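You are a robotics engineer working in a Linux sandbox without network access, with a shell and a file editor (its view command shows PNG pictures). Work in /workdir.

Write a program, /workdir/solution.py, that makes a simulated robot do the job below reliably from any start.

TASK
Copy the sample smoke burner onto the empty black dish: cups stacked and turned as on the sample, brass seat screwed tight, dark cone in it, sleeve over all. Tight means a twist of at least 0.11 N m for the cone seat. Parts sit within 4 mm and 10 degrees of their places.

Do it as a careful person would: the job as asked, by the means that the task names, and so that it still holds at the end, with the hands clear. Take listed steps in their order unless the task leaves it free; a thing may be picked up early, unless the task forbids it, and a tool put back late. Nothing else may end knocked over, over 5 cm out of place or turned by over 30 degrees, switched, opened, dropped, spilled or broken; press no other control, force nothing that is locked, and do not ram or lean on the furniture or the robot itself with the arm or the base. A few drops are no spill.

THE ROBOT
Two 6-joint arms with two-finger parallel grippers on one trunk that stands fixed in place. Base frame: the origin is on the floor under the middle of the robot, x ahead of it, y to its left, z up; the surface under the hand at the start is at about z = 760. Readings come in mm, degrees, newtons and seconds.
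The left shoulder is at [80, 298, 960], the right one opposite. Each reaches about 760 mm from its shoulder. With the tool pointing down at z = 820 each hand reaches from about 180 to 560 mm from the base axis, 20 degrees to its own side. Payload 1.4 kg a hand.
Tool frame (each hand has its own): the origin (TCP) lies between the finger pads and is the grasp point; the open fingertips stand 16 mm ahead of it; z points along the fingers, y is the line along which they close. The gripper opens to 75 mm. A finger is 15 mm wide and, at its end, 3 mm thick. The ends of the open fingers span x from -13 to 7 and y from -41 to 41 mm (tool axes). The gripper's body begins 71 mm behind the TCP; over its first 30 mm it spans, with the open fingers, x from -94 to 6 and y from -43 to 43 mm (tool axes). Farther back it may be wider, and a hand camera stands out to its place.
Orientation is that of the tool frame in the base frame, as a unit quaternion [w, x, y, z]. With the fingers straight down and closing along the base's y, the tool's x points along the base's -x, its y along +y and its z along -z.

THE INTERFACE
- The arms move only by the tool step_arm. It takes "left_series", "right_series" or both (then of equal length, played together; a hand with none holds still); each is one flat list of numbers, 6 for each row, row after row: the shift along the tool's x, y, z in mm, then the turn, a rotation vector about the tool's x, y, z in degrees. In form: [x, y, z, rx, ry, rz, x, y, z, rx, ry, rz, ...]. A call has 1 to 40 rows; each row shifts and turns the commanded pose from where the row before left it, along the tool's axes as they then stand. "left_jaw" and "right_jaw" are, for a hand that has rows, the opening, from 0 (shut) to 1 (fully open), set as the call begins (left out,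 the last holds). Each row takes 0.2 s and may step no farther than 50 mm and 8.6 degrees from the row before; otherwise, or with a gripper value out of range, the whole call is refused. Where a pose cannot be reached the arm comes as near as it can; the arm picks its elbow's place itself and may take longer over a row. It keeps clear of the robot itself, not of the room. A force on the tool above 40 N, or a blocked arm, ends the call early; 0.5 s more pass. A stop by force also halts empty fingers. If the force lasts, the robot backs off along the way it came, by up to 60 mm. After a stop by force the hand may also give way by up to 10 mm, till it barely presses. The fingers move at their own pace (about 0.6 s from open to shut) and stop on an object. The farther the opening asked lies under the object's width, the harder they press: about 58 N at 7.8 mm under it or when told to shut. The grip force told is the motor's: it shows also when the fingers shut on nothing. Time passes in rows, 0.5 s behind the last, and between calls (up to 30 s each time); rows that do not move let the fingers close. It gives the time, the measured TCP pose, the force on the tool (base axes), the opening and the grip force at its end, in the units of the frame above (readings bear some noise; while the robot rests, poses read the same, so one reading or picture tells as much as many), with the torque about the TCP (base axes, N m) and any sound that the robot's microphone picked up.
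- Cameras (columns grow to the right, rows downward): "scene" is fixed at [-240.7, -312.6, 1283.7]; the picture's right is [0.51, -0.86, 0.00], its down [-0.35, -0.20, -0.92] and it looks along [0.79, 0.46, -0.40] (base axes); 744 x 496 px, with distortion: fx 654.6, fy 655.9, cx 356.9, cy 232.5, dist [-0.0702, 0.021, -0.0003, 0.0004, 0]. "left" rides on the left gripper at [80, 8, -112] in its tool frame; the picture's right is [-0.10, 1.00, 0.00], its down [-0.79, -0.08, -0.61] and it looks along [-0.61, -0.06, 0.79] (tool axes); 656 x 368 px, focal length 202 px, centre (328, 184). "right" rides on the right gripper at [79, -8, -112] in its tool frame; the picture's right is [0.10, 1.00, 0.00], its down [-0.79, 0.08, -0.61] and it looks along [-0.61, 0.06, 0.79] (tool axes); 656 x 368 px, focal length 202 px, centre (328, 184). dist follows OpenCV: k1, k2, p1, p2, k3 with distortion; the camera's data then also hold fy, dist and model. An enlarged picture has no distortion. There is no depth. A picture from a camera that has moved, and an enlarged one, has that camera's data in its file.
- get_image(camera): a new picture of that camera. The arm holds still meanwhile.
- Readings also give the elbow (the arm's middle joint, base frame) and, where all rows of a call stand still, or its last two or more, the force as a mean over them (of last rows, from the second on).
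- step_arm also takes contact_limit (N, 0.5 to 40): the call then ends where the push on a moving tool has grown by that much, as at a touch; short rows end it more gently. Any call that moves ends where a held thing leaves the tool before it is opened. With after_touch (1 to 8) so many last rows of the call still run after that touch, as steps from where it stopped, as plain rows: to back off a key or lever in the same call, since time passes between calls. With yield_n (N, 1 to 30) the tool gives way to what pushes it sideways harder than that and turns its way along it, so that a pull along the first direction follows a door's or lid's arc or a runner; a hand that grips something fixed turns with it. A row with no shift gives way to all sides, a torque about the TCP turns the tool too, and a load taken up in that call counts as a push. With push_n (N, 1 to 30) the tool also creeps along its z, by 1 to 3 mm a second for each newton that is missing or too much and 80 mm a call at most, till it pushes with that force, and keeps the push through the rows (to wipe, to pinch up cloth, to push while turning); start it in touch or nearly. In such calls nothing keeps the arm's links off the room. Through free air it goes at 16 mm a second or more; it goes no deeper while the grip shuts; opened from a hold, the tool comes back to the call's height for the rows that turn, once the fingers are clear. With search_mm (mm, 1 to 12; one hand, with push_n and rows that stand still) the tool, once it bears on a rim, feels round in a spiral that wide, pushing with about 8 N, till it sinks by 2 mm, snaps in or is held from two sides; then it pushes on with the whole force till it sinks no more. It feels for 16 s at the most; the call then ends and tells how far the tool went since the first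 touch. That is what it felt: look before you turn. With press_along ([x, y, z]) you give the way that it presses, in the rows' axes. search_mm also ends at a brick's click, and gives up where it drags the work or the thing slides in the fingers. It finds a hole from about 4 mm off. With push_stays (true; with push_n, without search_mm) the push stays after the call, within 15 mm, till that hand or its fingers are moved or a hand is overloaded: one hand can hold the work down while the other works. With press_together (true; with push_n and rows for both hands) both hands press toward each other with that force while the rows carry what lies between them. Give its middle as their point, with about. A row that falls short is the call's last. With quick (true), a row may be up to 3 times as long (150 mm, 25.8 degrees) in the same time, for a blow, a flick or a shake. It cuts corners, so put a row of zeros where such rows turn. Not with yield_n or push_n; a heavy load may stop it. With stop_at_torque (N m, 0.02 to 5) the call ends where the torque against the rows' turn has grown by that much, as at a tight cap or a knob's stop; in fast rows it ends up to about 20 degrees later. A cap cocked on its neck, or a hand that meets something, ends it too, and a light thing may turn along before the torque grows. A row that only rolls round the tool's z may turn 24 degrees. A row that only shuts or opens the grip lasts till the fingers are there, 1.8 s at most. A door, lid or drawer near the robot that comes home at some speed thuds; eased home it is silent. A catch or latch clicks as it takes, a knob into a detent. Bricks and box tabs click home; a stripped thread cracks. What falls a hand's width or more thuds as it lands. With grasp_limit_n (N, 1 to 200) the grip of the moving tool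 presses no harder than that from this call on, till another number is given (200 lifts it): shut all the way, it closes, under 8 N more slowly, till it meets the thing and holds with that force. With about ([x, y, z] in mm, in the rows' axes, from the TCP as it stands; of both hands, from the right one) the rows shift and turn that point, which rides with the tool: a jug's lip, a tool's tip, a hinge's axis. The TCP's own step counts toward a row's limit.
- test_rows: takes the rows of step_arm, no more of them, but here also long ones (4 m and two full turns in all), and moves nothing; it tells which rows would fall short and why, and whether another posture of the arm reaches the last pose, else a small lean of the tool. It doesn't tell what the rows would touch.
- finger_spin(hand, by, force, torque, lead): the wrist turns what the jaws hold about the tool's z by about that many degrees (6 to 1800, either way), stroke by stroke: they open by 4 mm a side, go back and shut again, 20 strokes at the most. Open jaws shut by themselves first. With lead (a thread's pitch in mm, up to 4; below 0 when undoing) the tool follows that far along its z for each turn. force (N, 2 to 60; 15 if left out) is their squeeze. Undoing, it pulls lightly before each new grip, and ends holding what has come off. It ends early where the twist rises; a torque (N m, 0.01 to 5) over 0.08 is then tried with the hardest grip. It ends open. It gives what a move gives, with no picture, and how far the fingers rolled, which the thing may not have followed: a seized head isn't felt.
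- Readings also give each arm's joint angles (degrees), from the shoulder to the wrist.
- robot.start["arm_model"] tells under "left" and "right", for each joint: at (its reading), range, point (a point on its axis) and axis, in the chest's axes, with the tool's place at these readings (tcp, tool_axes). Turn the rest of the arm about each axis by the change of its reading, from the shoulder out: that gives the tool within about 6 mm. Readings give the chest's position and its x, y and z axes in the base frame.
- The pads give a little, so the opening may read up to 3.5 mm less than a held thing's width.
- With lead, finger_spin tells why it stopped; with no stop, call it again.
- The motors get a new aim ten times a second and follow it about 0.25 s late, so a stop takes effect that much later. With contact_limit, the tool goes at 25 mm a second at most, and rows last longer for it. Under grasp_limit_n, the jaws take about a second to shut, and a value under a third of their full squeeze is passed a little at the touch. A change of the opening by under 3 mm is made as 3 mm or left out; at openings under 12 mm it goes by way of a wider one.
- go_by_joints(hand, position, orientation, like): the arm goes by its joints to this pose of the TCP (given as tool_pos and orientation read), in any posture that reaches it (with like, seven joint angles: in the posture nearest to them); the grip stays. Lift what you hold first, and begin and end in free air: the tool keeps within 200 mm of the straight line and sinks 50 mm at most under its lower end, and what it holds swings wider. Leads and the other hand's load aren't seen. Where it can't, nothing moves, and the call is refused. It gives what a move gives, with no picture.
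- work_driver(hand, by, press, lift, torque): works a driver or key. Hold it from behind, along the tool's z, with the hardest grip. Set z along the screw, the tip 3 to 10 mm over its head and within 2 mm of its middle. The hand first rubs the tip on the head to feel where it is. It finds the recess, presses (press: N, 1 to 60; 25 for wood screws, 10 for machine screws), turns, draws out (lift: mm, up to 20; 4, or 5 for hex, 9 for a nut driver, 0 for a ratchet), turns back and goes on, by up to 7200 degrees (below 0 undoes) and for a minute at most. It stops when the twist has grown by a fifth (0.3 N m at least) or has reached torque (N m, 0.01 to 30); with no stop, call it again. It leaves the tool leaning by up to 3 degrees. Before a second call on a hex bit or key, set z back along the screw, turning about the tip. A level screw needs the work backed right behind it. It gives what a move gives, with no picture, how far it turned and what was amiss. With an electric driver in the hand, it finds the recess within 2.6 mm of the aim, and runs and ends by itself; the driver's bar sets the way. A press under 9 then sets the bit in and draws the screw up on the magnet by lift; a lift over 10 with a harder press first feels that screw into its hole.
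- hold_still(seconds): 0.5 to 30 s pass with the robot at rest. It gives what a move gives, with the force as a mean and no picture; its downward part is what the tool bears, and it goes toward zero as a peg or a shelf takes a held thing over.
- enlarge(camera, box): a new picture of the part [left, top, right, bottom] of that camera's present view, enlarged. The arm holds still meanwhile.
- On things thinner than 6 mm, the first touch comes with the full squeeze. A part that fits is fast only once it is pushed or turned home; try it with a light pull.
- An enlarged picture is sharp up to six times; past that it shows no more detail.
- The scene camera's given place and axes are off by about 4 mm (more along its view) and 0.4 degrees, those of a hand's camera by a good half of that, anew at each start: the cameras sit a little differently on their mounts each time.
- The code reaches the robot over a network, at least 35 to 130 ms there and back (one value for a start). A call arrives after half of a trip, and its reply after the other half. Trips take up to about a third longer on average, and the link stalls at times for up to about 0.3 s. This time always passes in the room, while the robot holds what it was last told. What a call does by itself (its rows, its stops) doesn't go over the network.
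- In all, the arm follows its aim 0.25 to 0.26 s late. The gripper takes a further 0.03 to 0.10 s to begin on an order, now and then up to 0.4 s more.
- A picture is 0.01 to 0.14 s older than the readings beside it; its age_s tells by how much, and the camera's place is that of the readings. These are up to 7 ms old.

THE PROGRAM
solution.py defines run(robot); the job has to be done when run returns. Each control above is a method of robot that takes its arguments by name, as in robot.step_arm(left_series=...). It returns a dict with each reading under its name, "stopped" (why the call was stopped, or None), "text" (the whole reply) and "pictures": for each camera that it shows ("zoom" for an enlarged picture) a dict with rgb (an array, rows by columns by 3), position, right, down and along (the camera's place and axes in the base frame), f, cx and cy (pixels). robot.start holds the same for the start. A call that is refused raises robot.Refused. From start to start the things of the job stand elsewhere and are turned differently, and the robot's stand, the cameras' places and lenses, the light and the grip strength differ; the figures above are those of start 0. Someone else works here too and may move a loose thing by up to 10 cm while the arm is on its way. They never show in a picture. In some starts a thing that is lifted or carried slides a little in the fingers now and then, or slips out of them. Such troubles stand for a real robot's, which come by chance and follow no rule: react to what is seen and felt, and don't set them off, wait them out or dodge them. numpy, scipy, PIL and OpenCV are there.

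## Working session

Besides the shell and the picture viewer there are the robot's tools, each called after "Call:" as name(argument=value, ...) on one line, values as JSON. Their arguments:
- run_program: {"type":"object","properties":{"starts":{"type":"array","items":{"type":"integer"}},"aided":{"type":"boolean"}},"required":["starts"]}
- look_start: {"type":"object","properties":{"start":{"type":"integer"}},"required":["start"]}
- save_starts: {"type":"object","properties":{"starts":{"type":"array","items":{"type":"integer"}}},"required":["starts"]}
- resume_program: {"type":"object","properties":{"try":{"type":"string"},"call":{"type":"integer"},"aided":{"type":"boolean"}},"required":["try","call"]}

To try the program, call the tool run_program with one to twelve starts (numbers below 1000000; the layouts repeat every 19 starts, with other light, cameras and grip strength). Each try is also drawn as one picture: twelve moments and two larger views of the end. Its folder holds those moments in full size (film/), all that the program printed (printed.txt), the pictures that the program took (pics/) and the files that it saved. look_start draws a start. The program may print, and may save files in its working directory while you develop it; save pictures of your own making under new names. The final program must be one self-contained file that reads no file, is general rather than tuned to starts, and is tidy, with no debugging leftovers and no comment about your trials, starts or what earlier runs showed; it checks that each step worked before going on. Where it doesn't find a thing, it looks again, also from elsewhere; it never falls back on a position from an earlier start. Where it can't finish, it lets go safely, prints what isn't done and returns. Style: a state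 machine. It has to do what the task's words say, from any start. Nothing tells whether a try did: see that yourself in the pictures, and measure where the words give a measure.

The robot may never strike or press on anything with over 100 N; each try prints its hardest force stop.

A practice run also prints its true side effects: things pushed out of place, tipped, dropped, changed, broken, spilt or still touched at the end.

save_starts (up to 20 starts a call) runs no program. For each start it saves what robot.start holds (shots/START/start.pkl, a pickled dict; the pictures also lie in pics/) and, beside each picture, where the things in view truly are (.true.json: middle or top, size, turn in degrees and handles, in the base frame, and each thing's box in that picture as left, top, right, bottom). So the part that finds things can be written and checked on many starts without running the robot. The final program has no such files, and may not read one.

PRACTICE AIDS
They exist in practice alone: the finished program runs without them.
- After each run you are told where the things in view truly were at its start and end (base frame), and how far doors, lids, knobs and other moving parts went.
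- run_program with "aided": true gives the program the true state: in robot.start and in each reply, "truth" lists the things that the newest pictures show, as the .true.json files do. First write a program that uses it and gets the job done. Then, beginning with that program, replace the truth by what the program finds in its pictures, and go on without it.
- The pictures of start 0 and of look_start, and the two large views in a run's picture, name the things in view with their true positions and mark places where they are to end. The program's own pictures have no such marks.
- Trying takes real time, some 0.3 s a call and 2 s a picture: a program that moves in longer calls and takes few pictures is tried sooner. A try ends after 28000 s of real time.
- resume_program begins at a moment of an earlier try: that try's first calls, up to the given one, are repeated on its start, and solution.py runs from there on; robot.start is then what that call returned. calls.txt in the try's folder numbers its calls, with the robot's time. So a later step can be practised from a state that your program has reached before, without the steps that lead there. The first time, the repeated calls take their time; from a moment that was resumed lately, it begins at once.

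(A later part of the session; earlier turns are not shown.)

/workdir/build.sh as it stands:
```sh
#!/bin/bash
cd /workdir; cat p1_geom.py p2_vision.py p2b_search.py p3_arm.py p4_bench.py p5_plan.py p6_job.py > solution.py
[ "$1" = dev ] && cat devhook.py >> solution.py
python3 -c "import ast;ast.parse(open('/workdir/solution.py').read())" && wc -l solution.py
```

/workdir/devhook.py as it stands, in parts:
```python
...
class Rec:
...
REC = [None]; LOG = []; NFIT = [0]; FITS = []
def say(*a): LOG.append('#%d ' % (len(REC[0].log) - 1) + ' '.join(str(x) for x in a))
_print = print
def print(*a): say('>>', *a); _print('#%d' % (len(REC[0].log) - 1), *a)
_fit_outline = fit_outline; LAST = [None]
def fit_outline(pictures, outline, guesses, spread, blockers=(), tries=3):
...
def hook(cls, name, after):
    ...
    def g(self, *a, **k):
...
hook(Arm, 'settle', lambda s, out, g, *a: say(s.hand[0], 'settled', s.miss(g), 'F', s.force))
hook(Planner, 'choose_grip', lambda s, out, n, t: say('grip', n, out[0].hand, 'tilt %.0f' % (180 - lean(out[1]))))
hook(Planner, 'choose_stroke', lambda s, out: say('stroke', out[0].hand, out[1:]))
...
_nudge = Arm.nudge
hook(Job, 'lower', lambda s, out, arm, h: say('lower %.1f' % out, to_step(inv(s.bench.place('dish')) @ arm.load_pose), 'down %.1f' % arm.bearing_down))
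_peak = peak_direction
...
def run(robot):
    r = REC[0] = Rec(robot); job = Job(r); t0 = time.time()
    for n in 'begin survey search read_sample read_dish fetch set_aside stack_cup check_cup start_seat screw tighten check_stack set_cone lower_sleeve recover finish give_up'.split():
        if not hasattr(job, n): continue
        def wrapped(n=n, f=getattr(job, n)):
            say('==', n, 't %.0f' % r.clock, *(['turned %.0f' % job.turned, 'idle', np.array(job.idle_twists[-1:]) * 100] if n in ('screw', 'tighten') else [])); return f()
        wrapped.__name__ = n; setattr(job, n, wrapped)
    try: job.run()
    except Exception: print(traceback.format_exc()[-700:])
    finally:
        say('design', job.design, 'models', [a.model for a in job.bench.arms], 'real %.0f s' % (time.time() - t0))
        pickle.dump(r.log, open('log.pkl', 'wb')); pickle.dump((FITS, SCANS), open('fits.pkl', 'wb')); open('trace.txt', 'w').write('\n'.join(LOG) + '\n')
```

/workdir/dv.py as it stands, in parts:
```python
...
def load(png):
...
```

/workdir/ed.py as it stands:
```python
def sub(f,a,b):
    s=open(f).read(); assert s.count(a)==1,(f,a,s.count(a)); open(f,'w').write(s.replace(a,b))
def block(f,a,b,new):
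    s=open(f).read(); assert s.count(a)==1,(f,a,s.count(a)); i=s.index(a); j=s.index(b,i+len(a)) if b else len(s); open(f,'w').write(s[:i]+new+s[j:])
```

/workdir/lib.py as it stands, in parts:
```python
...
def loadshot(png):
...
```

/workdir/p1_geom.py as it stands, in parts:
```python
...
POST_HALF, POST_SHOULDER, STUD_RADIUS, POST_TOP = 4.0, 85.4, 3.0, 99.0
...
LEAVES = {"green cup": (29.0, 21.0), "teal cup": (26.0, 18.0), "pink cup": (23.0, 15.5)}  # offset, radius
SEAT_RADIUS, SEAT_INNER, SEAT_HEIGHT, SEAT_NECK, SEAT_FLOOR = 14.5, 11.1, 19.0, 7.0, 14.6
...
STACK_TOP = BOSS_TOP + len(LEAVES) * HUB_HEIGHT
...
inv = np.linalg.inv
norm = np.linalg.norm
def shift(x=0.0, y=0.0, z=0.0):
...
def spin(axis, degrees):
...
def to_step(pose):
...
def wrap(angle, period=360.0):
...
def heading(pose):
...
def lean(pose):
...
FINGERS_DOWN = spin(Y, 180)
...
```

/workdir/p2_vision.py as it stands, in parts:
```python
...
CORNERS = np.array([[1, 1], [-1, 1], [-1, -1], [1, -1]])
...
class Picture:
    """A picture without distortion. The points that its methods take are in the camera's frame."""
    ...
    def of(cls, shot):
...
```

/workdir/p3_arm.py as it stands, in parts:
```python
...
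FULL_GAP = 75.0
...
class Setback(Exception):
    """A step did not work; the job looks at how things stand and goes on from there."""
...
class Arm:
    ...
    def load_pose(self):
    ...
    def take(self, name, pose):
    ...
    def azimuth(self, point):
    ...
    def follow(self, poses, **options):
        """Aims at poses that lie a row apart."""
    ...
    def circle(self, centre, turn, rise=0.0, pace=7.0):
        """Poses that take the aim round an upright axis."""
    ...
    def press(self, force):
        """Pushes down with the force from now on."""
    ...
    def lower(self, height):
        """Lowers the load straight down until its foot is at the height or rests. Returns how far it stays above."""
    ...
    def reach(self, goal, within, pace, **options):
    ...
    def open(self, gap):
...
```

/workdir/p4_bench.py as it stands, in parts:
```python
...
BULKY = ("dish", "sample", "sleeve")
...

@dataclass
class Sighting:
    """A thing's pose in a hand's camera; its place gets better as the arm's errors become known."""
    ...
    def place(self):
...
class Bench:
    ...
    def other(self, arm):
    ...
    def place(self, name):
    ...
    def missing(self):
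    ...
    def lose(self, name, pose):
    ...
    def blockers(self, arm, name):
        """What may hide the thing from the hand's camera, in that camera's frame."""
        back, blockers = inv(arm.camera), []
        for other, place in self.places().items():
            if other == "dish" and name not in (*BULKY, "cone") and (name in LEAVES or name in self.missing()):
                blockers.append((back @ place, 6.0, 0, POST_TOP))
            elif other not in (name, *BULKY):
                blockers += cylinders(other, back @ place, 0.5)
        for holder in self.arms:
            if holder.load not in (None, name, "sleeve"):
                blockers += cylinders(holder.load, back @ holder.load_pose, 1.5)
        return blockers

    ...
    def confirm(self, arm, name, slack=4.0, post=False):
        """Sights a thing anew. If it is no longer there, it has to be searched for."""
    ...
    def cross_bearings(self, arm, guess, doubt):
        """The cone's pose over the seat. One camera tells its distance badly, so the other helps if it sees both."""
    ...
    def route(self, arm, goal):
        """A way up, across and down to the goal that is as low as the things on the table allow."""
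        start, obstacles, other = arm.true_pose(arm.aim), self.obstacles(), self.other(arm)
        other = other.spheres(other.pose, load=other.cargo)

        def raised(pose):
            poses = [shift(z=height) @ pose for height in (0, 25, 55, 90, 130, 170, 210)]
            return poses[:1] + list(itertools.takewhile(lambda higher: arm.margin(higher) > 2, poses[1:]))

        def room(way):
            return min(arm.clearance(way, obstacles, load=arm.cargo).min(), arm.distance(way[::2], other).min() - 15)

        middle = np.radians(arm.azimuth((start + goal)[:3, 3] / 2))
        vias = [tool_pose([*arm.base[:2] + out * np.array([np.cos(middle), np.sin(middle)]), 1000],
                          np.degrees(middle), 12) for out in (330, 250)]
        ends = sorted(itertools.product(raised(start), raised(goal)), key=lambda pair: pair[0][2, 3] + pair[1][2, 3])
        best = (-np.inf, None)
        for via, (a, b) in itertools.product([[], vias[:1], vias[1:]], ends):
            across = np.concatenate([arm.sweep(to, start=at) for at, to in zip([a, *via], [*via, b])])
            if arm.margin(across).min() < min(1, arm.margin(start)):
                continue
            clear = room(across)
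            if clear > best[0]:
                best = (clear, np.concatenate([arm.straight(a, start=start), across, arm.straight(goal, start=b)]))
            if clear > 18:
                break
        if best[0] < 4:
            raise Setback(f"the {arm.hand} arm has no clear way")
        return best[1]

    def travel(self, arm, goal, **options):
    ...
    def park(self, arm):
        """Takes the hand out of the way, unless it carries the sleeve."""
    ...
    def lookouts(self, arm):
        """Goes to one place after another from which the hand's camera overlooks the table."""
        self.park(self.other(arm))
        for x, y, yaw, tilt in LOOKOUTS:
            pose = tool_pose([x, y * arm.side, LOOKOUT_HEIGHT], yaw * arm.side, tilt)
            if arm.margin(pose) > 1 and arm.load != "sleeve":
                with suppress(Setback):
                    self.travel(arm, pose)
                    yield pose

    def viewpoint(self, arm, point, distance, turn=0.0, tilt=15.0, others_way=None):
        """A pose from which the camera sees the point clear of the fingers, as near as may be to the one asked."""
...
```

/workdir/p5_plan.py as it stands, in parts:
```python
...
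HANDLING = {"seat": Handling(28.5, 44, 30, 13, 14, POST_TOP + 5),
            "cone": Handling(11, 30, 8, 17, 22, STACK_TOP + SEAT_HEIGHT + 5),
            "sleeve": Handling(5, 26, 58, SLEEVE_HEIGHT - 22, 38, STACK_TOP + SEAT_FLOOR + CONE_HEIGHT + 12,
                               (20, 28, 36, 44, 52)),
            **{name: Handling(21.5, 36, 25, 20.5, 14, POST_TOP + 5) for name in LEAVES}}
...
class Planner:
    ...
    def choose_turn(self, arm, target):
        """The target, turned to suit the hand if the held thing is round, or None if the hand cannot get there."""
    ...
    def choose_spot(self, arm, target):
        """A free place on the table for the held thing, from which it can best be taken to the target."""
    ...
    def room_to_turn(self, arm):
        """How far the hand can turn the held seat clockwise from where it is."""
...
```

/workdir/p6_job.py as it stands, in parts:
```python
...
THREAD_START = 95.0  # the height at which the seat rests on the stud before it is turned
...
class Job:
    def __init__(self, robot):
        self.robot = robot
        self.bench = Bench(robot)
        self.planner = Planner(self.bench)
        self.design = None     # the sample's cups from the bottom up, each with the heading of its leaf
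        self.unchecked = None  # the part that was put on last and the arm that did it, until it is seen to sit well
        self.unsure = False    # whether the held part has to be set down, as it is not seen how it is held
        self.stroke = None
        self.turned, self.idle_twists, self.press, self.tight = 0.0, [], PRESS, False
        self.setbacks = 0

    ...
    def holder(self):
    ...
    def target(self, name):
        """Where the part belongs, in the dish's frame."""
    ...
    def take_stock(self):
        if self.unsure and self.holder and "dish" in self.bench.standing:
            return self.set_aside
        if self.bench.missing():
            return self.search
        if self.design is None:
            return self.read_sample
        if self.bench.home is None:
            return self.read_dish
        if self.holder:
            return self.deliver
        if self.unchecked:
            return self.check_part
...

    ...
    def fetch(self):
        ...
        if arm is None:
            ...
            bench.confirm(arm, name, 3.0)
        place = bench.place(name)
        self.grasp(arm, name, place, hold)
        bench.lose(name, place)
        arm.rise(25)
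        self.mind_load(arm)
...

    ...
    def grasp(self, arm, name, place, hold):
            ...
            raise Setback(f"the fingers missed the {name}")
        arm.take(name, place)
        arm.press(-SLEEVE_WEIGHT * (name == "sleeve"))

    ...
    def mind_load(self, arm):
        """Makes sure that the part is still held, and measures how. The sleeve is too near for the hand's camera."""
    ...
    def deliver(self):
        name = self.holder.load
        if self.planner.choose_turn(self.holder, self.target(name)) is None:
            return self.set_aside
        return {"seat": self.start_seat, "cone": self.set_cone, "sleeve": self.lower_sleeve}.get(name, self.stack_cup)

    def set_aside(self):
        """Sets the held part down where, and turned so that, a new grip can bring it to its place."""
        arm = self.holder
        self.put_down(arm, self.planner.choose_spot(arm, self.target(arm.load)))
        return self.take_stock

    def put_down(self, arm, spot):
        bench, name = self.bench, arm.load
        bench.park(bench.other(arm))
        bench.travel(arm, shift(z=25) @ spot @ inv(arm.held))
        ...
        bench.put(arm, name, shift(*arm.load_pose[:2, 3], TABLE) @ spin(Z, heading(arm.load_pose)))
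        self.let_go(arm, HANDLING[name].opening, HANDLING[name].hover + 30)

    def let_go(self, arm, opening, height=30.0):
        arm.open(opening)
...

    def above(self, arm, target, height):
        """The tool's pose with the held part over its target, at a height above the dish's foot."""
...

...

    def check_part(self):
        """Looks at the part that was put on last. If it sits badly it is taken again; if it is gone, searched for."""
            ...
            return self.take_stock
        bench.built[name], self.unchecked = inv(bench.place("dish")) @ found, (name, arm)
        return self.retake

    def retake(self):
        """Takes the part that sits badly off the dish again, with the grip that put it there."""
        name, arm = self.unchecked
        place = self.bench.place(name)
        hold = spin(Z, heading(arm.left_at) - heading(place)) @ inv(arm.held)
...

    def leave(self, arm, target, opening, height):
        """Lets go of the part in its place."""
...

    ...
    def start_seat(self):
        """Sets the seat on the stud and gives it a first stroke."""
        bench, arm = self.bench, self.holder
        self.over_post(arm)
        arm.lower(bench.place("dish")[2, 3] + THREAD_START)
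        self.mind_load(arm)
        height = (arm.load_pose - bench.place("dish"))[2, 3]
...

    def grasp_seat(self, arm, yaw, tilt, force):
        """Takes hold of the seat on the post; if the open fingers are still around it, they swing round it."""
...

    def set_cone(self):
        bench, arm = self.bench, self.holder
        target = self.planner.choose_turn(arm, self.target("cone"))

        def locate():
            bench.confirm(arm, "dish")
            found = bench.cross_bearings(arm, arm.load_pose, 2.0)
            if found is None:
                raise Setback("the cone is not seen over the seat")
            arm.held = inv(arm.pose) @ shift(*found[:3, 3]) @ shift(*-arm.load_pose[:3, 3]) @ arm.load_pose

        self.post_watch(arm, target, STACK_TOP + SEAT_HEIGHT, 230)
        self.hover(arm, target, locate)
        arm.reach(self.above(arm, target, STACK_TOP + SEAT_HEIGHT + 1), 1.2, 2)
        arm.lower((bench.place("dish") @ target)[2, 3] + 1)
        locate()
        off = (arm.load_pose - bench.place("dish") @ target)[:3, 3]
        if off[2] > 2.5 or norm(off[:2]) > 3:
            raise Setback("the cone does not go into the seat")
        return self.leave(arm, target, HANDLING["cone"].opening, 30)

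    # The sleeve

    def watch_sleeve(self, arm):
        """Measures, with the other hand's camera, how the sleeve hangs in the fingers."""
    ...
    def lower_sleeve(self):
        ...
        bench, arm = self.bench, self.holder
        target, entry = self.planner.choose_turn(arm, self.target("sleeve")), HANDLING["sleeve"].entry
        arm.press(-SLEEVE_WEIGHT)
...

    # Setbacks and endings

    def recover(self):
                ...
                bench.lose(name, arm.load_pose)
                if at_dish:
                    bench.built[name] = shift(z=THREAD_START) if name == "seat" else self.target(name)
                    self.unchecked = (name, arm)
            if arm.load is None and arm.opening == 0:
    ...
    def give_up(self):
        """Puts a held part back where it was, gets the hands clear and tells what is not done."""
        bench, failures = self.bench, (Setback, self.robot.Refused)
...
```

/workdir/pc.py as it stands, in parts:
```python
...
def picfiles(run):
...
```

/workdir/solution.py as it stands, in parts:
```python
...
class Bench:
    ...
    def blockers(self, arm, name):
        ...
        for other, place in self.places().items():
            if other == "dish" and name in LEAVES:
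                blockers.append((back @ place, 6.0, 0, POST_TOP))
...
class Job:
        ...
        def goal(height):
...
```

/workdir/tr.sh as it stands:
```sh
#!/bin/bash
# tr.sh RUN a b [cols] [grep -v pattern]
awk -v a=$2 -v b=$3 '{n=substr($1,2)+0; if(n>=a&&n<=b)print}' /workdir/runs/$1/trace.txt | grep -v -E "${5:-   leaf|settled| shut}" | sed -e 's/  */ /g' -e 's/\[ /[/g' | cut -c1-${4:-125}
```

```bash
cd /workdir && python3 - <<'E'
from ed import *
f='p6_job.py'
sub(f,'''        bench.built[name], self.unchecked = inv(bench.place("dish")) @ found, (name, arm)
        return self.retake
''','''        self.unchecked, self.misplaced = (name, arm), (found, spin(Z, -off[5]) @ inv(arm.held))
        return self.retake
''')
block(f,'        name, arm = self.unchecked\n        place = self.bench.place(name)','    def leave(','''        (name, arm), (place, hold) = self.unchecked, self.misplaced
        self.bench.travel(arm, shift(z=HANDLING[name].hover + 15) @ place @ hold, opening=HANDLING[name].opening)
        self.grasp(arm, name, place, hold)
        self.unchecked = None
        raise Setback(f"the {name} did not sit well")

''')
sub(f,'''        place = bench.place(name)
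        self.grasp(arm, name, place, hold)
        bench.lose(name, place)
''','''        self.grasp(arm, name, bench.place(name), hold)
''')
sub(f,'''        arm.take(name, place)
''','''        self.bench.lose(name, place)
        arm.take(name, place)
''')
sub(f,'''        self.stroke = None
        self.turned''','''        self.misplaced = None  # where that part was seen instead, and the grip to take it with
        self.goal = None       # the held part's target, turned to suit the hand
        self.stroke = None
        self.turned''')
sub(f,'''        if self.planner.choose_turn(self.holder, self.target(name)) is None:
''','''        self.goal = self.planner.choose_turn(self.holder, self.target(name))
        if self.goal is None:
''')
block(f,'    def above(self','    def check_part(','''    def above(self, arm, height):
        """The tool's pose with the held part over its place, at a height above the dish's foot."""
        return self.bench.place("dish") @ shift(z=height - self.goal[2, 3]) @ self.goal @ inv(arm.held)

    def miss(self, arm, height):
        """The step by which the held part is off that pose."""
        return to_step(inv(self.above(arm, height) @ arm.held) @ arm.load_pose)

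    def hover(self, arm, locate):
        """Brings the held part just over its place, judging both in the same pictures."""
        bench, entry = self.bench, HANDLING[arm.load].entry
        bench.travel(arm, self.above(arm, entry + 12))
        for attempt in range(8):
            self.mind_load(arm)
            locate()
            if bench.home is None:
                raise Setback("the dish has been moved")
            miss = self.miss(arm, entry)
            if max(norm(miss[:2]) / 1.1, miss[2] / 4, norm(miss[3:5]), abs(miss[5]) / 1.5) < 1 + 0.15 * attempt:
                return
            arm.reach(self.above(arm, entry), 0.8, 4)
        raise Setback(f"the {arm.load} does not come to rest over its place")

    def lower_on_post(self, arm, height):
        """Brings the held cup or seat over the post and down it. Returns how far it stays above the height."""
        bench = self.bench
        bench.park(bench.other(arm))
        self.hover(arm, lambda: bench.confirm(arm, "dish", post=True))
        return arm.lower(bench.place("dish")[2, 3] + height)

    def post_watch(self, arm, height, distance):
        """Brings the free hand's camera to where it sees, from the side, the held part go to its place."""
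        bench, watcher = self.bench, self.bench.other(arm)
        point = bench.place("dish")[:3, 3] + [0, 0, height]
        bench.park(watcher)
        descent = [self.above(arm, z) for z in np.linspace(HANDLING[arm.load].entry + 12, self.goal[2, 3], 3)]
        way = np.concatenate([[arm.pose], bench.route(arm, descent[0])[::4], descent])
        side = wrap(heading(descent[0] @ FINGERS_DOWN) + 90 - watcher.azimuth(point), 180)
        pose = bench.viewpoint(watcher, point, distance, np.clip(side, -30, 30), 25, way)
        if pose is not None:
            bench.travel(watcher, pose, opening=FULL_GAP)
        return pose is not None

''')
block(f,'    def leave(self','    def grasp_seat(','''    def leave(self, arm, opening, height):
        """Lets go of the part in its place."""
        self.bench.built[arm.load], self.unchecked = self.goal, (arm.load, arm)
        self.let_go(arm, opening, height)
        return self.check_part

    # The cups

    def stack_cup(self):
        arm, height = self.holder, self.goal[2, 3]
        if self.lower_on_post(arm, height) > 4:
            self.bench.home = None
            raise Setback(f"the {arm.load} does not slide down the post")
        return self.leave(arm, HANDLING[arm.load].opening - 4, POST_TOP - height - 2)

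    # The seat

    def start_seat(self):
        """Sets the seat on the stud and gives it a first stroke."""
        bench, arm = self.bench, self.holder
        self.lower_on_post(arm, THREAD_START)
        self.mind_load(arm)
        height = (arm.load_pose - bench.place("dish"))[2, 3]
        if height > THREAD_START + 2.5:
            raise Setback("the seat does not go onto the stud")
        turn = self.planner.room_to_turn(arm)
        bench.built["seat"], arm.load = shift(z=height), None
        self.turned, self.stroke, self.tight = turn, None, False
        arm.follow(arm.circle(arm.load_aim, -turn, 0, 6), still=1)
        arm.open(HANDLING["seat"].opening)
        return self.screw

''')
block(f,'    def set_cone(self):','    # The sleeve','''    def set_cone(self):
        bench, arm = self.bench, self.holder

        def locate():
            bench.confirm(arm, "dish")
            found = bench.cross_bearings(arm, arm.load_pose, 2.0)
            if found is None:
                raise Setback("the cone is not seen over the seat")
            arm.held = inv(arm.pose) @ shift(*(found - arm.load_pose)[:3, 3]) @ arm.load_pose

        self.post_watch(arm, STACK_TOP + SEAT_HEIGHT, 230)
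        self.hover(arm, locate)
        arm.reach(self.above(arm, STACK_TOP + SEAT_HEIGHT + 1), 1.2, 2)
        arm.lower((bench.place("dish") @ self.goal)[2, 3] + 1)
        locate()
        miss = self.miss(arm, self.goal[2, 3])
        if miss[2] > 2.5 or norm(miss[:2]) > 3:
            raise Setback("the cone does not go into the seat")
        return self.leave(arm, HANDLING["cone"].opening, 30)

''')
block(f,'        target, entry = self.planner.choose_turn(arm, self.target("sleeve"))','    # Setbacks and endings','''        entry = HANDLING["sleeve"].entry
        if not self.post_watch(arm, 100, 340):
            self.unsure = True
            raise Setback("the free hand cannot get a view of the dish")
        bench.travel(arm, self.above(arm, entry + 12))
        bench.confirm(bench.other(arm), "dish", 6.0)
        if bench.home is None:
            raise Setback("the dish has been moved")
        self.watch_sleeve(arm)
        for height, room in ((entry + 6, 4), (STACK_TOP, 3), (58, 2), (35, 1.2), (23, 1.4), (13, 1.2)):
            for attempt in range(7):
                arm.reach(self.above(arm, height), room, 8)
                self.watch_sleeve(arm)
                miss = self.miss(arm, height)
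                if miss[2] > 6 and attempt > 0:
                    raise Setback("the sleeve does not go down")
                if max(norm(miss[:2]), norm(miss[3:5])) < room * (1 + 0.25 * attempt) and miss[2] < 6:
                    break
        arm.press(0.0)
        if arm.lower((bench.place("dish") @ self.goal)[2, 3]) > 4:
            raise Setback("the sleeve does not go down")
        return self.leave(arm, HANDLING["sleeve"].opening - 6, 50)

''')
sub(f,'''                if at_dish:
                    bench.built[name] = shift(z=THREAD_START) if name == "seat" else self.target(name)
''','''                if at_dish and self.goal is not None:
                    bench.built[name] = shift(z=THREAD_START) if name == "seat" else self.goal
''')
sub(f,'''        """Puts a held part back where it was, gets the hands clear and tells what is not done."""''','''        """Sets a held part down, gets the hands clear and tells what is not done."""''')
sub(f,'''            if self.holder:
                self.put_down(self.holder, bench.lost[self.holder.load])
''','''            if self.holder and "dish" in bench.standing:
                self.set_aside()
''')
sub(f,'''        arm = self.holder
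        self.put_down(arm, self.planner.choose_spot(arm, self.target(arm.load)))
        return self.take_stock

    def put_down(self, arm, spot):
        bench, name = self.bench, arm.load
''','''        bench, arm = self.bench, self.holder
        name = arm.load
        spot = self.planner.choose_spot(arm, self.target(name))
''')
sub(f,'''HANDLING[name].opening, HANDLING[name].hover + 30)
''','''HANDLING[name].opening, HANDLING[name].hover + 30)
        return self.take_stock
''')
sub('p4_bench.py','''other == "dish" and name not in (*BULKY, "cone") and (name in LEAVES or name in self.missing()):''','''other == "dish" and name in LEAVES:''')
sub('p4_bench.py','with suppress(Setback):','with suppress(NoWay):')
sub('p4_bench.py','raise Setback(f"the {arm.hand} arm has no clear way")','raise NoWay(f"the {arm.hand} arm has no clear way")')
sub('p4_bench.py','''@dataclass
class Sighting:''','''class NoWay(Setback):
    """No way to a pose keeps clear of the things and of the other arm."""


@dataclass
class Sighting:''')
d='devhook.py'
sub(d,"hook(Job, 'lower', lambda s, out, arm, h: say('lower %.1f' % out, to_step(inv(s.bench.place('dish')) @ arm.load_pose), 'down %.1f' % arm.bearing_down))",
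"""hook(Arm, 'lower', lambda s, out, h: say('lower %.1f' % out, s.load_pose[:3, 3], 'down %.1f' % s.bearing_down))
hook(Job, 'miss', lambda s, out, arm, h: say('miss@%.0f' % h, out))
hook(Job, 'post_watch', lambda s, out, arm, *a: say('watch', out, s.bench.other(arm).pose[:3, 3], 'yaws %.0f %.0f' % (heading(s.bench.other(arm).pose @ FINGERS_DOWN), heading(s.above(arm, 0) @ FINGERS_DOWN))))
hook(Bench, 'inspect', lambda s, out, arm, n: say('inspect', n, None if out is None else to_step(inv(s.place(n)) @ out)))""")
sub(d,"lambda s, out, n, t: say('grip', n, out[0].hand, 'tilt %.0f' % (180 - lean(out[1])))","lambda s, out, n, t: out[0] and say('grip', n, out[0].hand, 'tilt %.0f' % (180 - lean(out[1])))")
sub(d,"fetch set_aside stack_cup check_cup start_seat screw tighten check_stack set_cone","fetch look_closer set_aside stack_cup check_part retake start_seat screw tighten check_seat set_cone")
sub(d,"def print(*a): say('>>', *a); _print('#%d' % (len(REC[0].log) - 1), *a)","def print(*a): say('>>', *a); _print('#%d' % (len(REC[0].log) - 1), ' '.join(map(str, a))[:110 if 'Error' not in str(a[0]) else 900])")
E
./build.sh dev && python3 t12.py | cut -c1-150 | head -3; grep -n "closest_arm\|nearest_arm\|back_off" p*.py
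cat > t23.py <<'E'
from lib import *
from pc import picfiles
run='014_start0'; m,log=picfiles('runs/'+run); F,_=pickle.load(open(f'runs/{run}/fits.pkl','rb'))
a=[a for a in F if a[0]==513][0]; p=Picture.of(loadshot(m[513])); rng=np.random.default_rng(0)
import time
for sp in (4,12):
  ok=[0,0]; t=time.time()
  for i in range(12):
    d=rng.normal(size=3)*[sp*1.2,sp*1.2,2]; g=inv(a[6])@shift(*(d+[509.5,-53.1,759]))
    for j,gs in enumerate(([g],[g]+[g@shift(*1.3*sp*c) for c in CORNERS])):
        f=fit_outline([p],sleeve_outline,gs,[sp,sp,3.2,.8,.8,2]); ok[j]+=f.support>.62
  print(sp,ok,f.support,time.time()-t)
E
python3 t23.py
```

```text
2045 solution.py
 0 | gree l  53 t20 | teal l  51 t28 | pink l  52 t20 | seat l  47 t20 [l t12 120] | cone l  50 t28 | slee r  43 t52 0s
 1 | gree r -70 t36 ->rl 49 | teal l  50 t28 | pink l  52 t28 | seat l  45 t28 [l t36 100] | cone l  49 t28 | slee r  42 t52 2s
 2 | gree r  54 t20 | teal r  52 t20 | pink r  51 t12 | seat r  39 t43 [r t20 120] | cone l  45 t43 | slee r  51 t28 0s
4 [np.int64(8), np.int64(12)] 0.889763779527559 0.6789960861206055
12 [np.int64(4), np.int64(7)] 0.8818897637795275 1.4296982288360596
```

Call:
run_program(starts=[0,1,2,3])

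```text
start 0: the program ran to its end; ended at 803 s after 590 calls; force stops 0; side effects: none; picture: runs/015_start0/film.png
truly, at the start (base frame, mm): burner dish middle [485.0, 90.0, 809.0], turned -92.0 degrees; large leaf cup middle [371.0, 37.0, 772.0], turned -99.0 degrees; medium leaf cup middle [354.0, 214.0, 772.0], turned 179.0 degrees; small leaf cup middle [359.0, 115.0, 772.0], turned -174.0 degrees; backflow cone middle [357.0, 298.0, 776.0], turned -98.0 degrees; wind sleeve middle [510.0, -60.0, 830.0], turned 90.0 degrees; cone seat middle [369.0, -39.0, 769.0], turned -44.0 degrees; sample burner middle [482.0, 266.0, 846.0], turned -103.0 degrees; incense cone middle [628.0, -156.0, 783.0], turned -150.0 degrees; incense cone middle [630.0, -137.0, 783.0], turned -110.0 degrees; incense cone middle [648.0, -158.0, 783.0], turned 50.0 degrees; incense cone middle [632.0, -118.0, 783.0], turned -70.0 degrees; incense cone middle [682.0, -383.0, 782.0], turned 30.0 degrees; incense cone middle [649.0, -139.0, 783.0], turned 90.0 degrees; tub lid middle [660.0, -130.0, 817.0], turned 85.0 degrees; incense cone middle [667.0, -160.0, 783.0], turned -110.0 degrees
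truly, at the end (base frame, mm): burner dish middle [478.0, 107.0, 809.0], turned -111.0 degrees; large leaf cup middle [471.0, 88.0, 790.0], turned -110.0 degrees; medium leaf cup middle [462.0, 113.0, 814.0], turned 158.0 degrees; small leaf cup middle [483.0, 120.0, 838.0], turned 68.0 degrees; backflow cone middle [478.0, 107.0, 880.0], turned -100.0 degrees; wind sleeve middle [477.0, 107.0, 838.0], turned 97.0 degrees; cone seat middle [478.0, 107.0, 859.0], turned -7.0 degrees; sample burner middle [482.0, 266.0, 846.0], turned -103.0 degrees
truly, parts that move: ink pad lid turns from 0 (shut) to 170 (open) degrees: -0 at the start, -0 to -0 on the way, -0 at the end
#148 fetch: the left arm stopped early (stopped in row 5 (left hand): the held thing left the tool; the commanded p
#474 twist on the seat (N m): 0.08 0.05 0.08 0.18 0.15 0.15 0.22 0.21
#590 the burner is built

start 1: the program ran to its end; ended at 1604 s after 1197 calls; force stops 0; side effects: stub tipped; stub was pushed out of place; picture: runs/015_start1/film.png
truly, at the start (base frame, mm): burner dish middle [528.0, 47.0, 809.0], turned -89.0 degrees; large leaf cup middle [408.0, -172.0, 772.0], turned 129.0 degrees; medium leaf cup middle [386.0, 264.0, 772.0], turned 92.0 degrees; small leaf cup middle [440.0, 164.0, 772.0], turned 68.0 degrees; backflow cone middle [417.0, 99.0, 776.0], turned -29.0 degrees; wind sleeve middle [544.0, -126.0, 830.0], turned 98.0 degrees; cone seat middle [413.0, -86.0, 769.0], turned 23.0 degrees; sample burner middle [571.0, 218.0, 846.0], turned -86.0 degrees
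truly, at the end (base frame, mm): burner dish middle [562.0, 38.0, 809.0], turned -90.0 degrees; large leaf cup middle [562.0, 18.0, 790.0], turned -90.0 degrees; medium leaf cup middle [544.0, 38.0, 814.0], turned -180.0 degrees; small leaf cup middle [561.0, 52.0, 838.0], turned 90.0 degrees; backflow cone middle [509.0, 106.0, 776.0], turned 54.0 degrees; wind sleeve middle [560.0, 38.0, 838.0], turned 106.0 degrees; cone seat middle [562.0, 38.0, 859.0], turned 57.0 degrees; sample burner middle [571.0, 218.0, 846.0], turned -86.0 degrees
truly, parts that move: ink pad lid turns from 0 (shut) to 170 (open) degrees: -0 at the start, -0 to -0 on the way, -0 at the end
#81 read_dish: the dish is not where it was
#272 start_seat: cannot see how the seat is held
#738 twist on the seat (N m): 0.04 0.10 0.12 0.07 0.09 0.13 0.08 0.15 0.18 0.16 0.15 0.16
#756 twist on the seat (N m): 0.14 0.16 0.20 0.19
#802 set_cone: the left arm stopped early (stopped in row 3 (left hand): the held thing left the tool; the commande
#827 retake: the fingers missed the cone
#848 retake: the fingers missed the cone
#868 retake: the fingers missed the cone
#923 lower_sleeve: something is in the left hand's way
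#941 lower_sleeve: something is in the left hand's way
#960 lower_sleeve: something is in the left hand's way
#991 lower_sleeve: something is in the left hand's way
#1015 lower_sleeve: something is in the left hand's way
#1052 lower_sleeve: something is in the left hand's way
#1084 lower_sleeve: something is in the left hand's way
#1125 lower_sleeve: the sleeve does not go down
#1134 lower_sleeve: the dish has been moved
#1197 the burner is built

start 2: the program ran to its end; ended at 1103 s after 942 calls; force stops 0; side effects: none; picture: runs/015_start2/film.png
truly, at the start (base frame, mm): burner dish middle [438.0, -63.0, 809.0], turned -84.0 degrees; large leaf cup middle [352.0, -227.0, 772.0], turned -99.0 degrees; medium leaf cup middle [334.0, 76.0, 772.0], turned 136.0 degrees; small leaf cup middle [355.0, -383.0, 772.0], turned -109.0 degrees; backflow cone middle [400.0, 78.0, 776.0], turned 88.0 degrees; wind sleeve middle [465.0, -307.0, 830.0], turned 95.0 degrees; cone seat middle [475.0, -191.0, 769.0], turned -161.0 degrees; sample burner middle [496.0, 131.0, 846.0], turned -94.0 degrees; incense cone middle [579.0, -306.0, 783.0], turned -150.0 degrees; broken cone middle [599.0, -91.0, 781.0], turned 140.0 degrees; reject bowl middle [605.0, -100.0, 794.0], turned 90.0 degrees
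truly, at the end (base frame, mm): burner dish middle [438.0, -63.0, 809.0], turned -84.0 degrees; large leaf cup middle [440.0, -82.0, 790.0], turned -85.0 degrees; medium leaf cup middle [421.0, -64.0, 814.0], turned -173.0 degrees; small leaf cup middle [437.0, -48.0, 838.0], turned 95.0 degrees; backflow cone middle [400.0, 78.0, 776.0], turned 88.0 degrees; wind sleeve middle [465.0, -307.0, 830.0], turned 95.0 degrees; cone seat middle [462.0, -159.0, 769.0], turned 117.0 degrees; sample burner middle [496.0, 131.0, 846.0], turned -94.0 degrees; incense cone middle [579.0, -306.0, 783.0], turned -150.0 degrees; incense cone middle [580.0, -287.0, 783.0], turned -110.0 degrees; tub lid middle [610.0, -280.0, 817.0], turned 85.0 degrees; incense cone middle [582.0, -268.0, 783.0], turned -70.0 degrees; incense cone middle [598.0, -308.0, 783.0], turned 50.0 degrees; incense cone middle [584.0, -248.0, 783.0], turned -30.0 degrees; incense cone middle [600.0, -289.0, 783.0], turned 90.0 degrees; incense cone middle [601.0, -269.0, 783.0], turned 130.0 degrees
truly, parts that move: ink pad lid turns from 0 (shut) to 170 (open) degrees: -0 at the start, -0 to -0 on the way, -0 at the end
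#171 fetch: the pink cup is not where it was
#190 stack_cup: the right arm stopped early (stopped in row 12 (right hand): the held thing left the tool; the comm
#244 start_seat: the right arm stopped early (stopped in row 17 (right hand): the held thing left the tool; the com
#277 fetch: the seat is not where it was
#307 fetch: the seat is not where it was
#339 fetch: the seat is not where it was
#371 fetch: the seat is not where it was
#403 fetch: the seat is not where it was
#434 fetch: the seat is not where it was
#466 fetch: the seat is not where it was
#498 fetch: the seat is not where it was
#529 fetch: the seat is not where it was
#561 fetch: the seat is not where it was
#593 fetch: the seat is not where it was
#625 fetch: the seat is not where it was
#657 fetch: the seat is not where it was
#688 fetch: the seat is not where it was
#719 fetch: the seat is not where it was
#751 fetch: the seat is not where it was
#782 fetch: the seat is not where it was
#814 fetch: the seat is not where it was
#845 fetch: the seat is not where it was
#877 fetch: the seat is not where it was
#908 fetch: the seat is not where it was
#939 fetch: the seat is not where it was
#942 not done: the sleeve is not in its place; the seat is not in its place; the cone is not in its place; the seat

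start 3: the program ran to its end; ended at 814 s after 609 calls; force stops 0; side effects: none; picture: runs/015_start3/film.png
truly, at the start (base frame, mm): burner dish middle [493.0, -22.0, 809.0], turned -84.0 degrees; large leaf cup middle [377.0, -210.0, 772.0], turned 2.0 degrees; medium leaf cup middle [415.0, 181.0, 772.0], turned -85.0 degrees; small leaf cup middle [371.0, 75.0, 772.0], turned 139.0 degrees; backflow cone middle [384.0, -30.0, 776.0], turned 142.0 degrees; wind sleeve middle [520.0, -244.0, 830.0], turned 0.0 degrees; cone seat middle [380.0, -110.0, 769.0], turned -34.0 degrees; incense cone middle [634.0, -198.0, 783.0], turned -30.0 degrees; incense cone middle [632.0, -218.0, 783.0], turned -70.0 degrees; incense cone middle [630.0, -237.0, 783.0], turned -110.0 degrees; tub lid middle [660.0, -230.0, 817.0], turned 85.0 degrees; incense cone middle [629.0, -256.0, 783.0], turned -150.0 degrees; incense cone middle [653.0, -200.0, 783.0], turned 170.0 degrees; incense cone middle [651.0, -219.0, 783.0], turned 130.0 degrees; reject bowl middle [655.0, -50.0, 794.0], turned 90.0 degrees; incense cone middle [650.0, -239.0, 783.0], turned 90.0 degrees
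truly, at the end (base frame, mm): burner dish middle [497.0, -24.0, 809.0], turned -82.0 degrees; large leaf cup middle [499.0, -44.0, 790.0], turned -83.0 degrees; medium leaf cup middle [480.0, -26.0, 814.0], turned -174.0 degrees; small leaf cup middle [495.0, -10.0, 838.0], turned 96.0 degrees; backflow cone middle [497.0, -24.0, 880.0], turned 136.0 degrees; wind sleeve middle [495.0, -25.0, 838.0], turned 1.0 degrees; cone seat middle [497.0, -24.0, 859.0], turned -9.0 degrees; sample burner middle [527.0, 152.0, 846.0], turned -89.0 degrees; incense cone middle [629.0, -256.0, 783.0], turned -150.0 degrees; incense cone middle [630.0, -237.0, 783.0], turned -110.0 degrees
truly, parts that move: ink pad lid turns from 0 (shut) to 170 (open) degrees: -0 at the start, -0 to -0 on the way, -0 at the end
#492 twist on the seat (N m): 0.01 0.07 0.08 0.11 0.17 0.12 0.15 0.18 0.18
#609 the burner is built
```

```bash
cd /workdir && ./tr.sh 015_start2 236 310 125 "   leaf|settled|cand.*\[\]" | head -48; python3 t9.py 015_start2 243 245 right | cut -c1-150; python3 t9.py 015_start2 190 191 right | cut -c1-150;python3 t9.py 015_start0 148 149 left | cut -c1-150;python3 t9.py 015_start1 801 803 left | cut -c1-150
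```

```text
#241 r shut 28.3
#243 r seat OK sup 0.89 n75 col 1.00 d [0.0 -0.1 -0.1 0.0] at [473.1 -187.7 778.3] h 2 lean 1.1 held
#243 == start_seat t 265
#244 !! [] stopped in row 17 (right hand): the held thing left the tool; the commanded pose is now the measured one
#244 >> start_seat: the right arm stopped early (stopped in row 17 (right hand): the held thing left the tool; the commanded 
#244 == recover t 270
#247 == search t 273
#249 r seat NO sup 0.00 n0 col 0.00 d [0.0 0.0 0.0 0.0] at [447.7 -86.7 760.0] h 80 lean 0.0 
#250 cand seat [(464, -152), (444, 204), (194, 424), (180, 342)]
#251 r seat NO sup 0.55 n111 col 0.27 d [-1.1 1.0 -2.0 -0.1] at [462.8 -152.9 758.0] h 80 lean 0.7 
#252 r seat NO sup 0.27 n111 col 0.69 d [-2.2 1.0 -0.3 0.0] at [442.6 202.0 759.7] h 80 lean 0.2 
#253 r seat NO sup 0.20 n110 col 0.87 d [-4.6 -3.9 -1.1 0.0] at [197.1 418.8 758.9] h 80 lean 0.2 
#255 r seat NO sup 0.00 n0 col 0.00 d [0.0 0.0 0.0 -0.0] at [447.7 -86.7 760.0] h 80 lean 0.0 
#256 cand seat [(466, -154), (610, -82), (186, 294), (212, 212)]
#257 r seat NO sup 0.41 n111 col 0.45 d [-1.6 0.4 -0.9 -0.0] at [465.4 -155.5 759.1] h 80 lean 0.3 
#258 r seat NO sup 0.28 n111 col 0.49 d [2.8 2.2 0.3 0.0] at [608.3 -78.8 760.3] h 80 lean 0.2 
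#259 r seat NO sup 0.33 n109 col 0.99 d [-1.7 -8.8 -1.2 0.0] at [194.3 290.8 758.8] h 80 lean 0.1 
#261 r seat NO sup 0.00 n0 col 0.00 d [0.0 0.0 -0.0 -0.0] at [447.7 -86.7 760.0] h 80 lean 0.0 
#262 cand seat [(464, -150), (444, 202), (550, 82), (606, -414)]
#263 r seat NO sup 0.47 n111 col 0.44 d [-0.3 1.0 -1.4 -0.1] at [463.0 -150.1 758.6] h 80 lean 0.6 
#264 r seat NO sup 0.21 n112 col 0.83 d [-2.5 1.6 -0.6 -0.0] at [441.9 199.8 759.4] h 80 lean 0.1 
#265 r seat NO sup 0.31 n111 col 0.57 d [-2.6 11.5 -0.8 0.0] at [538.2 81.4 759.2] h 80 lean 0.2 
#268 cand seat [(196, -382), (198, -406), (198, -424), (218, -456)]
#269 l seat NO sup 0.18 n111 col 1.00 d [0.4 1.8 -0.2 -0.0] at [194.3 -381.3 759.8] h 80 lean 0.1 
#270 l seat NO sup 0.22 n97 col 0.86 d [2.0 -1.7 -0.1 0.0] at [200.0 -404.3 759.9] h 80 lean 0.3 
#271 l seat NO sup 0.16 n78 col 1.00 d [13.8 4.3 -2.1 -0.0] at [196.1 -409.7 757.9] h 80 lean 0.3 
#272 cand seat [(464, -150)]
#273 l seat OK sup 0.67 n61 col 0.59 d [-0.4 1.2 -0.2 0.0] at [462.8 -150.1 759.8] h 80 lean 0.6 
#273 == fetch t 296
#273 grip seat right tilt 28
#276 r seat NO sup 0.31 n112 col 0.51 d [2.3 2.2 -0.7 0.0] at [461.0 -147.4 759.3] h 80 lean 0.7 
#277 r seat NO sup 0.25 n112 col 0.54 d [2.6 2.5 -0.4 0.0] at [460.7 -147.2 759.6] h 80 lean 0.3 
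#277 >> fetch: the seat is not where it was
#277 == recover t 307
#279 == search t 309
#281 r seat NO sup 0.44 n111 col 0.33 d [-4.6 -1.4 -1.8 -0.1] at [463.3 -154.9 758.2] h 80 lean 0.4 
#282 cand seat [(464, -154), (606, -90), (444, 198)]
#283 r seat NO sup 0.40 n111 col 0.46 d [-0.9 0.4 -1.5 -0.1] at [463.4 -154.8 758.5] h 80 lean 0.1 
#284 r seat NO sup 0.32 n111 col 0.14 d [2.0 8.5 -0.6 -0.0] at [597.9 -86.6 759.4] h 80 lean 0.2 
#285 r seat NO sup 0.35 n110 col 0.45 d [6.1 1.1 0.4 -0.0] at [444.0 204.2 760.4] h 80 lean 0.3 
#287 r seat NO sup 0.41 n111 col 0.49 d [-6.7 -3.5 -1.8 -0.1] at [465.1 -157.4 758.2] h 80 lean 0.7 
#288 cand seat [(466, -154), (190, 418), (186, 234), (208, 168)]
#289 r seat NO sup 0.47 n111 col 0.48 d [-3.2 0.3 -2.2 -0.1] at [465.1 -157.1 757.8] h 80 lean 0.6 
#290 r seat NO sup 0.40 n91 col 1.00 d [14.6 4.5 4.2 0.0] at [188.0 433.1 764.2] h 80 lean 0.2 
#291 r seat NO sup 0.31 n109 col 0.99 d [7.6 5.8 2.0 -0.0] at [181.6 242.5 762.0] h 80 lean 0.2 
#293 r seat NO sup 0.41 n111 col 0.27 d [-1.2 -0.2 -0.4 -0.0] at [462.7 -151.4 759.6] h 80 lean 0.2 
#294 cand seat [(464, -152), (440, 84), (442, 202)]
#295 r seat NO sup 0.41 n112 col 0.29 d [0.5 1.1 -1.3 -0.1] at [463.0 -151.3 758.7] h 80 lean 0.3 
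243 enlarge
244 28 {} cmd [-103.5    0.4  116. ] pos [444.9 -97.3 898.2] yaw 35.0 F [0.1, -0.4, 0.0] gap 0.0 270.1 ['stopped in row 17 (right hand)']
190 40 {} cmd [109.4 258.  152.9] pos [ 309.4 -416.   940.9] yaw -112.6 F [-0.7, -0.3, 0.0] gap 0.0 195.1 ['stopped in row 12 (right hand)']
148 5 {} cmd [ 0.2  0.1 25.5] pos [366.5 210.1 812.4] yaw 19.0 F [-1.0, 0.7, 0.8] gap 0.0 141.7 ['stopped in row 5 (left hand)']
801 3 {} cmd [ 0.  -0.1 -3. ] pos [577.4  29.3 897.5] yaw -24.0 F [2.0, -1.3, 2.8] gap 9.4 1042.2 []
802 3 {} cmd [ 0.1 -0.1 -3. ] pos [580.   28.4 898.6] yaw -24.3 F [0.6, 1.1, -0.8] gap 0.0 1044.0 ['stopped in row 3 (left hand)']
```

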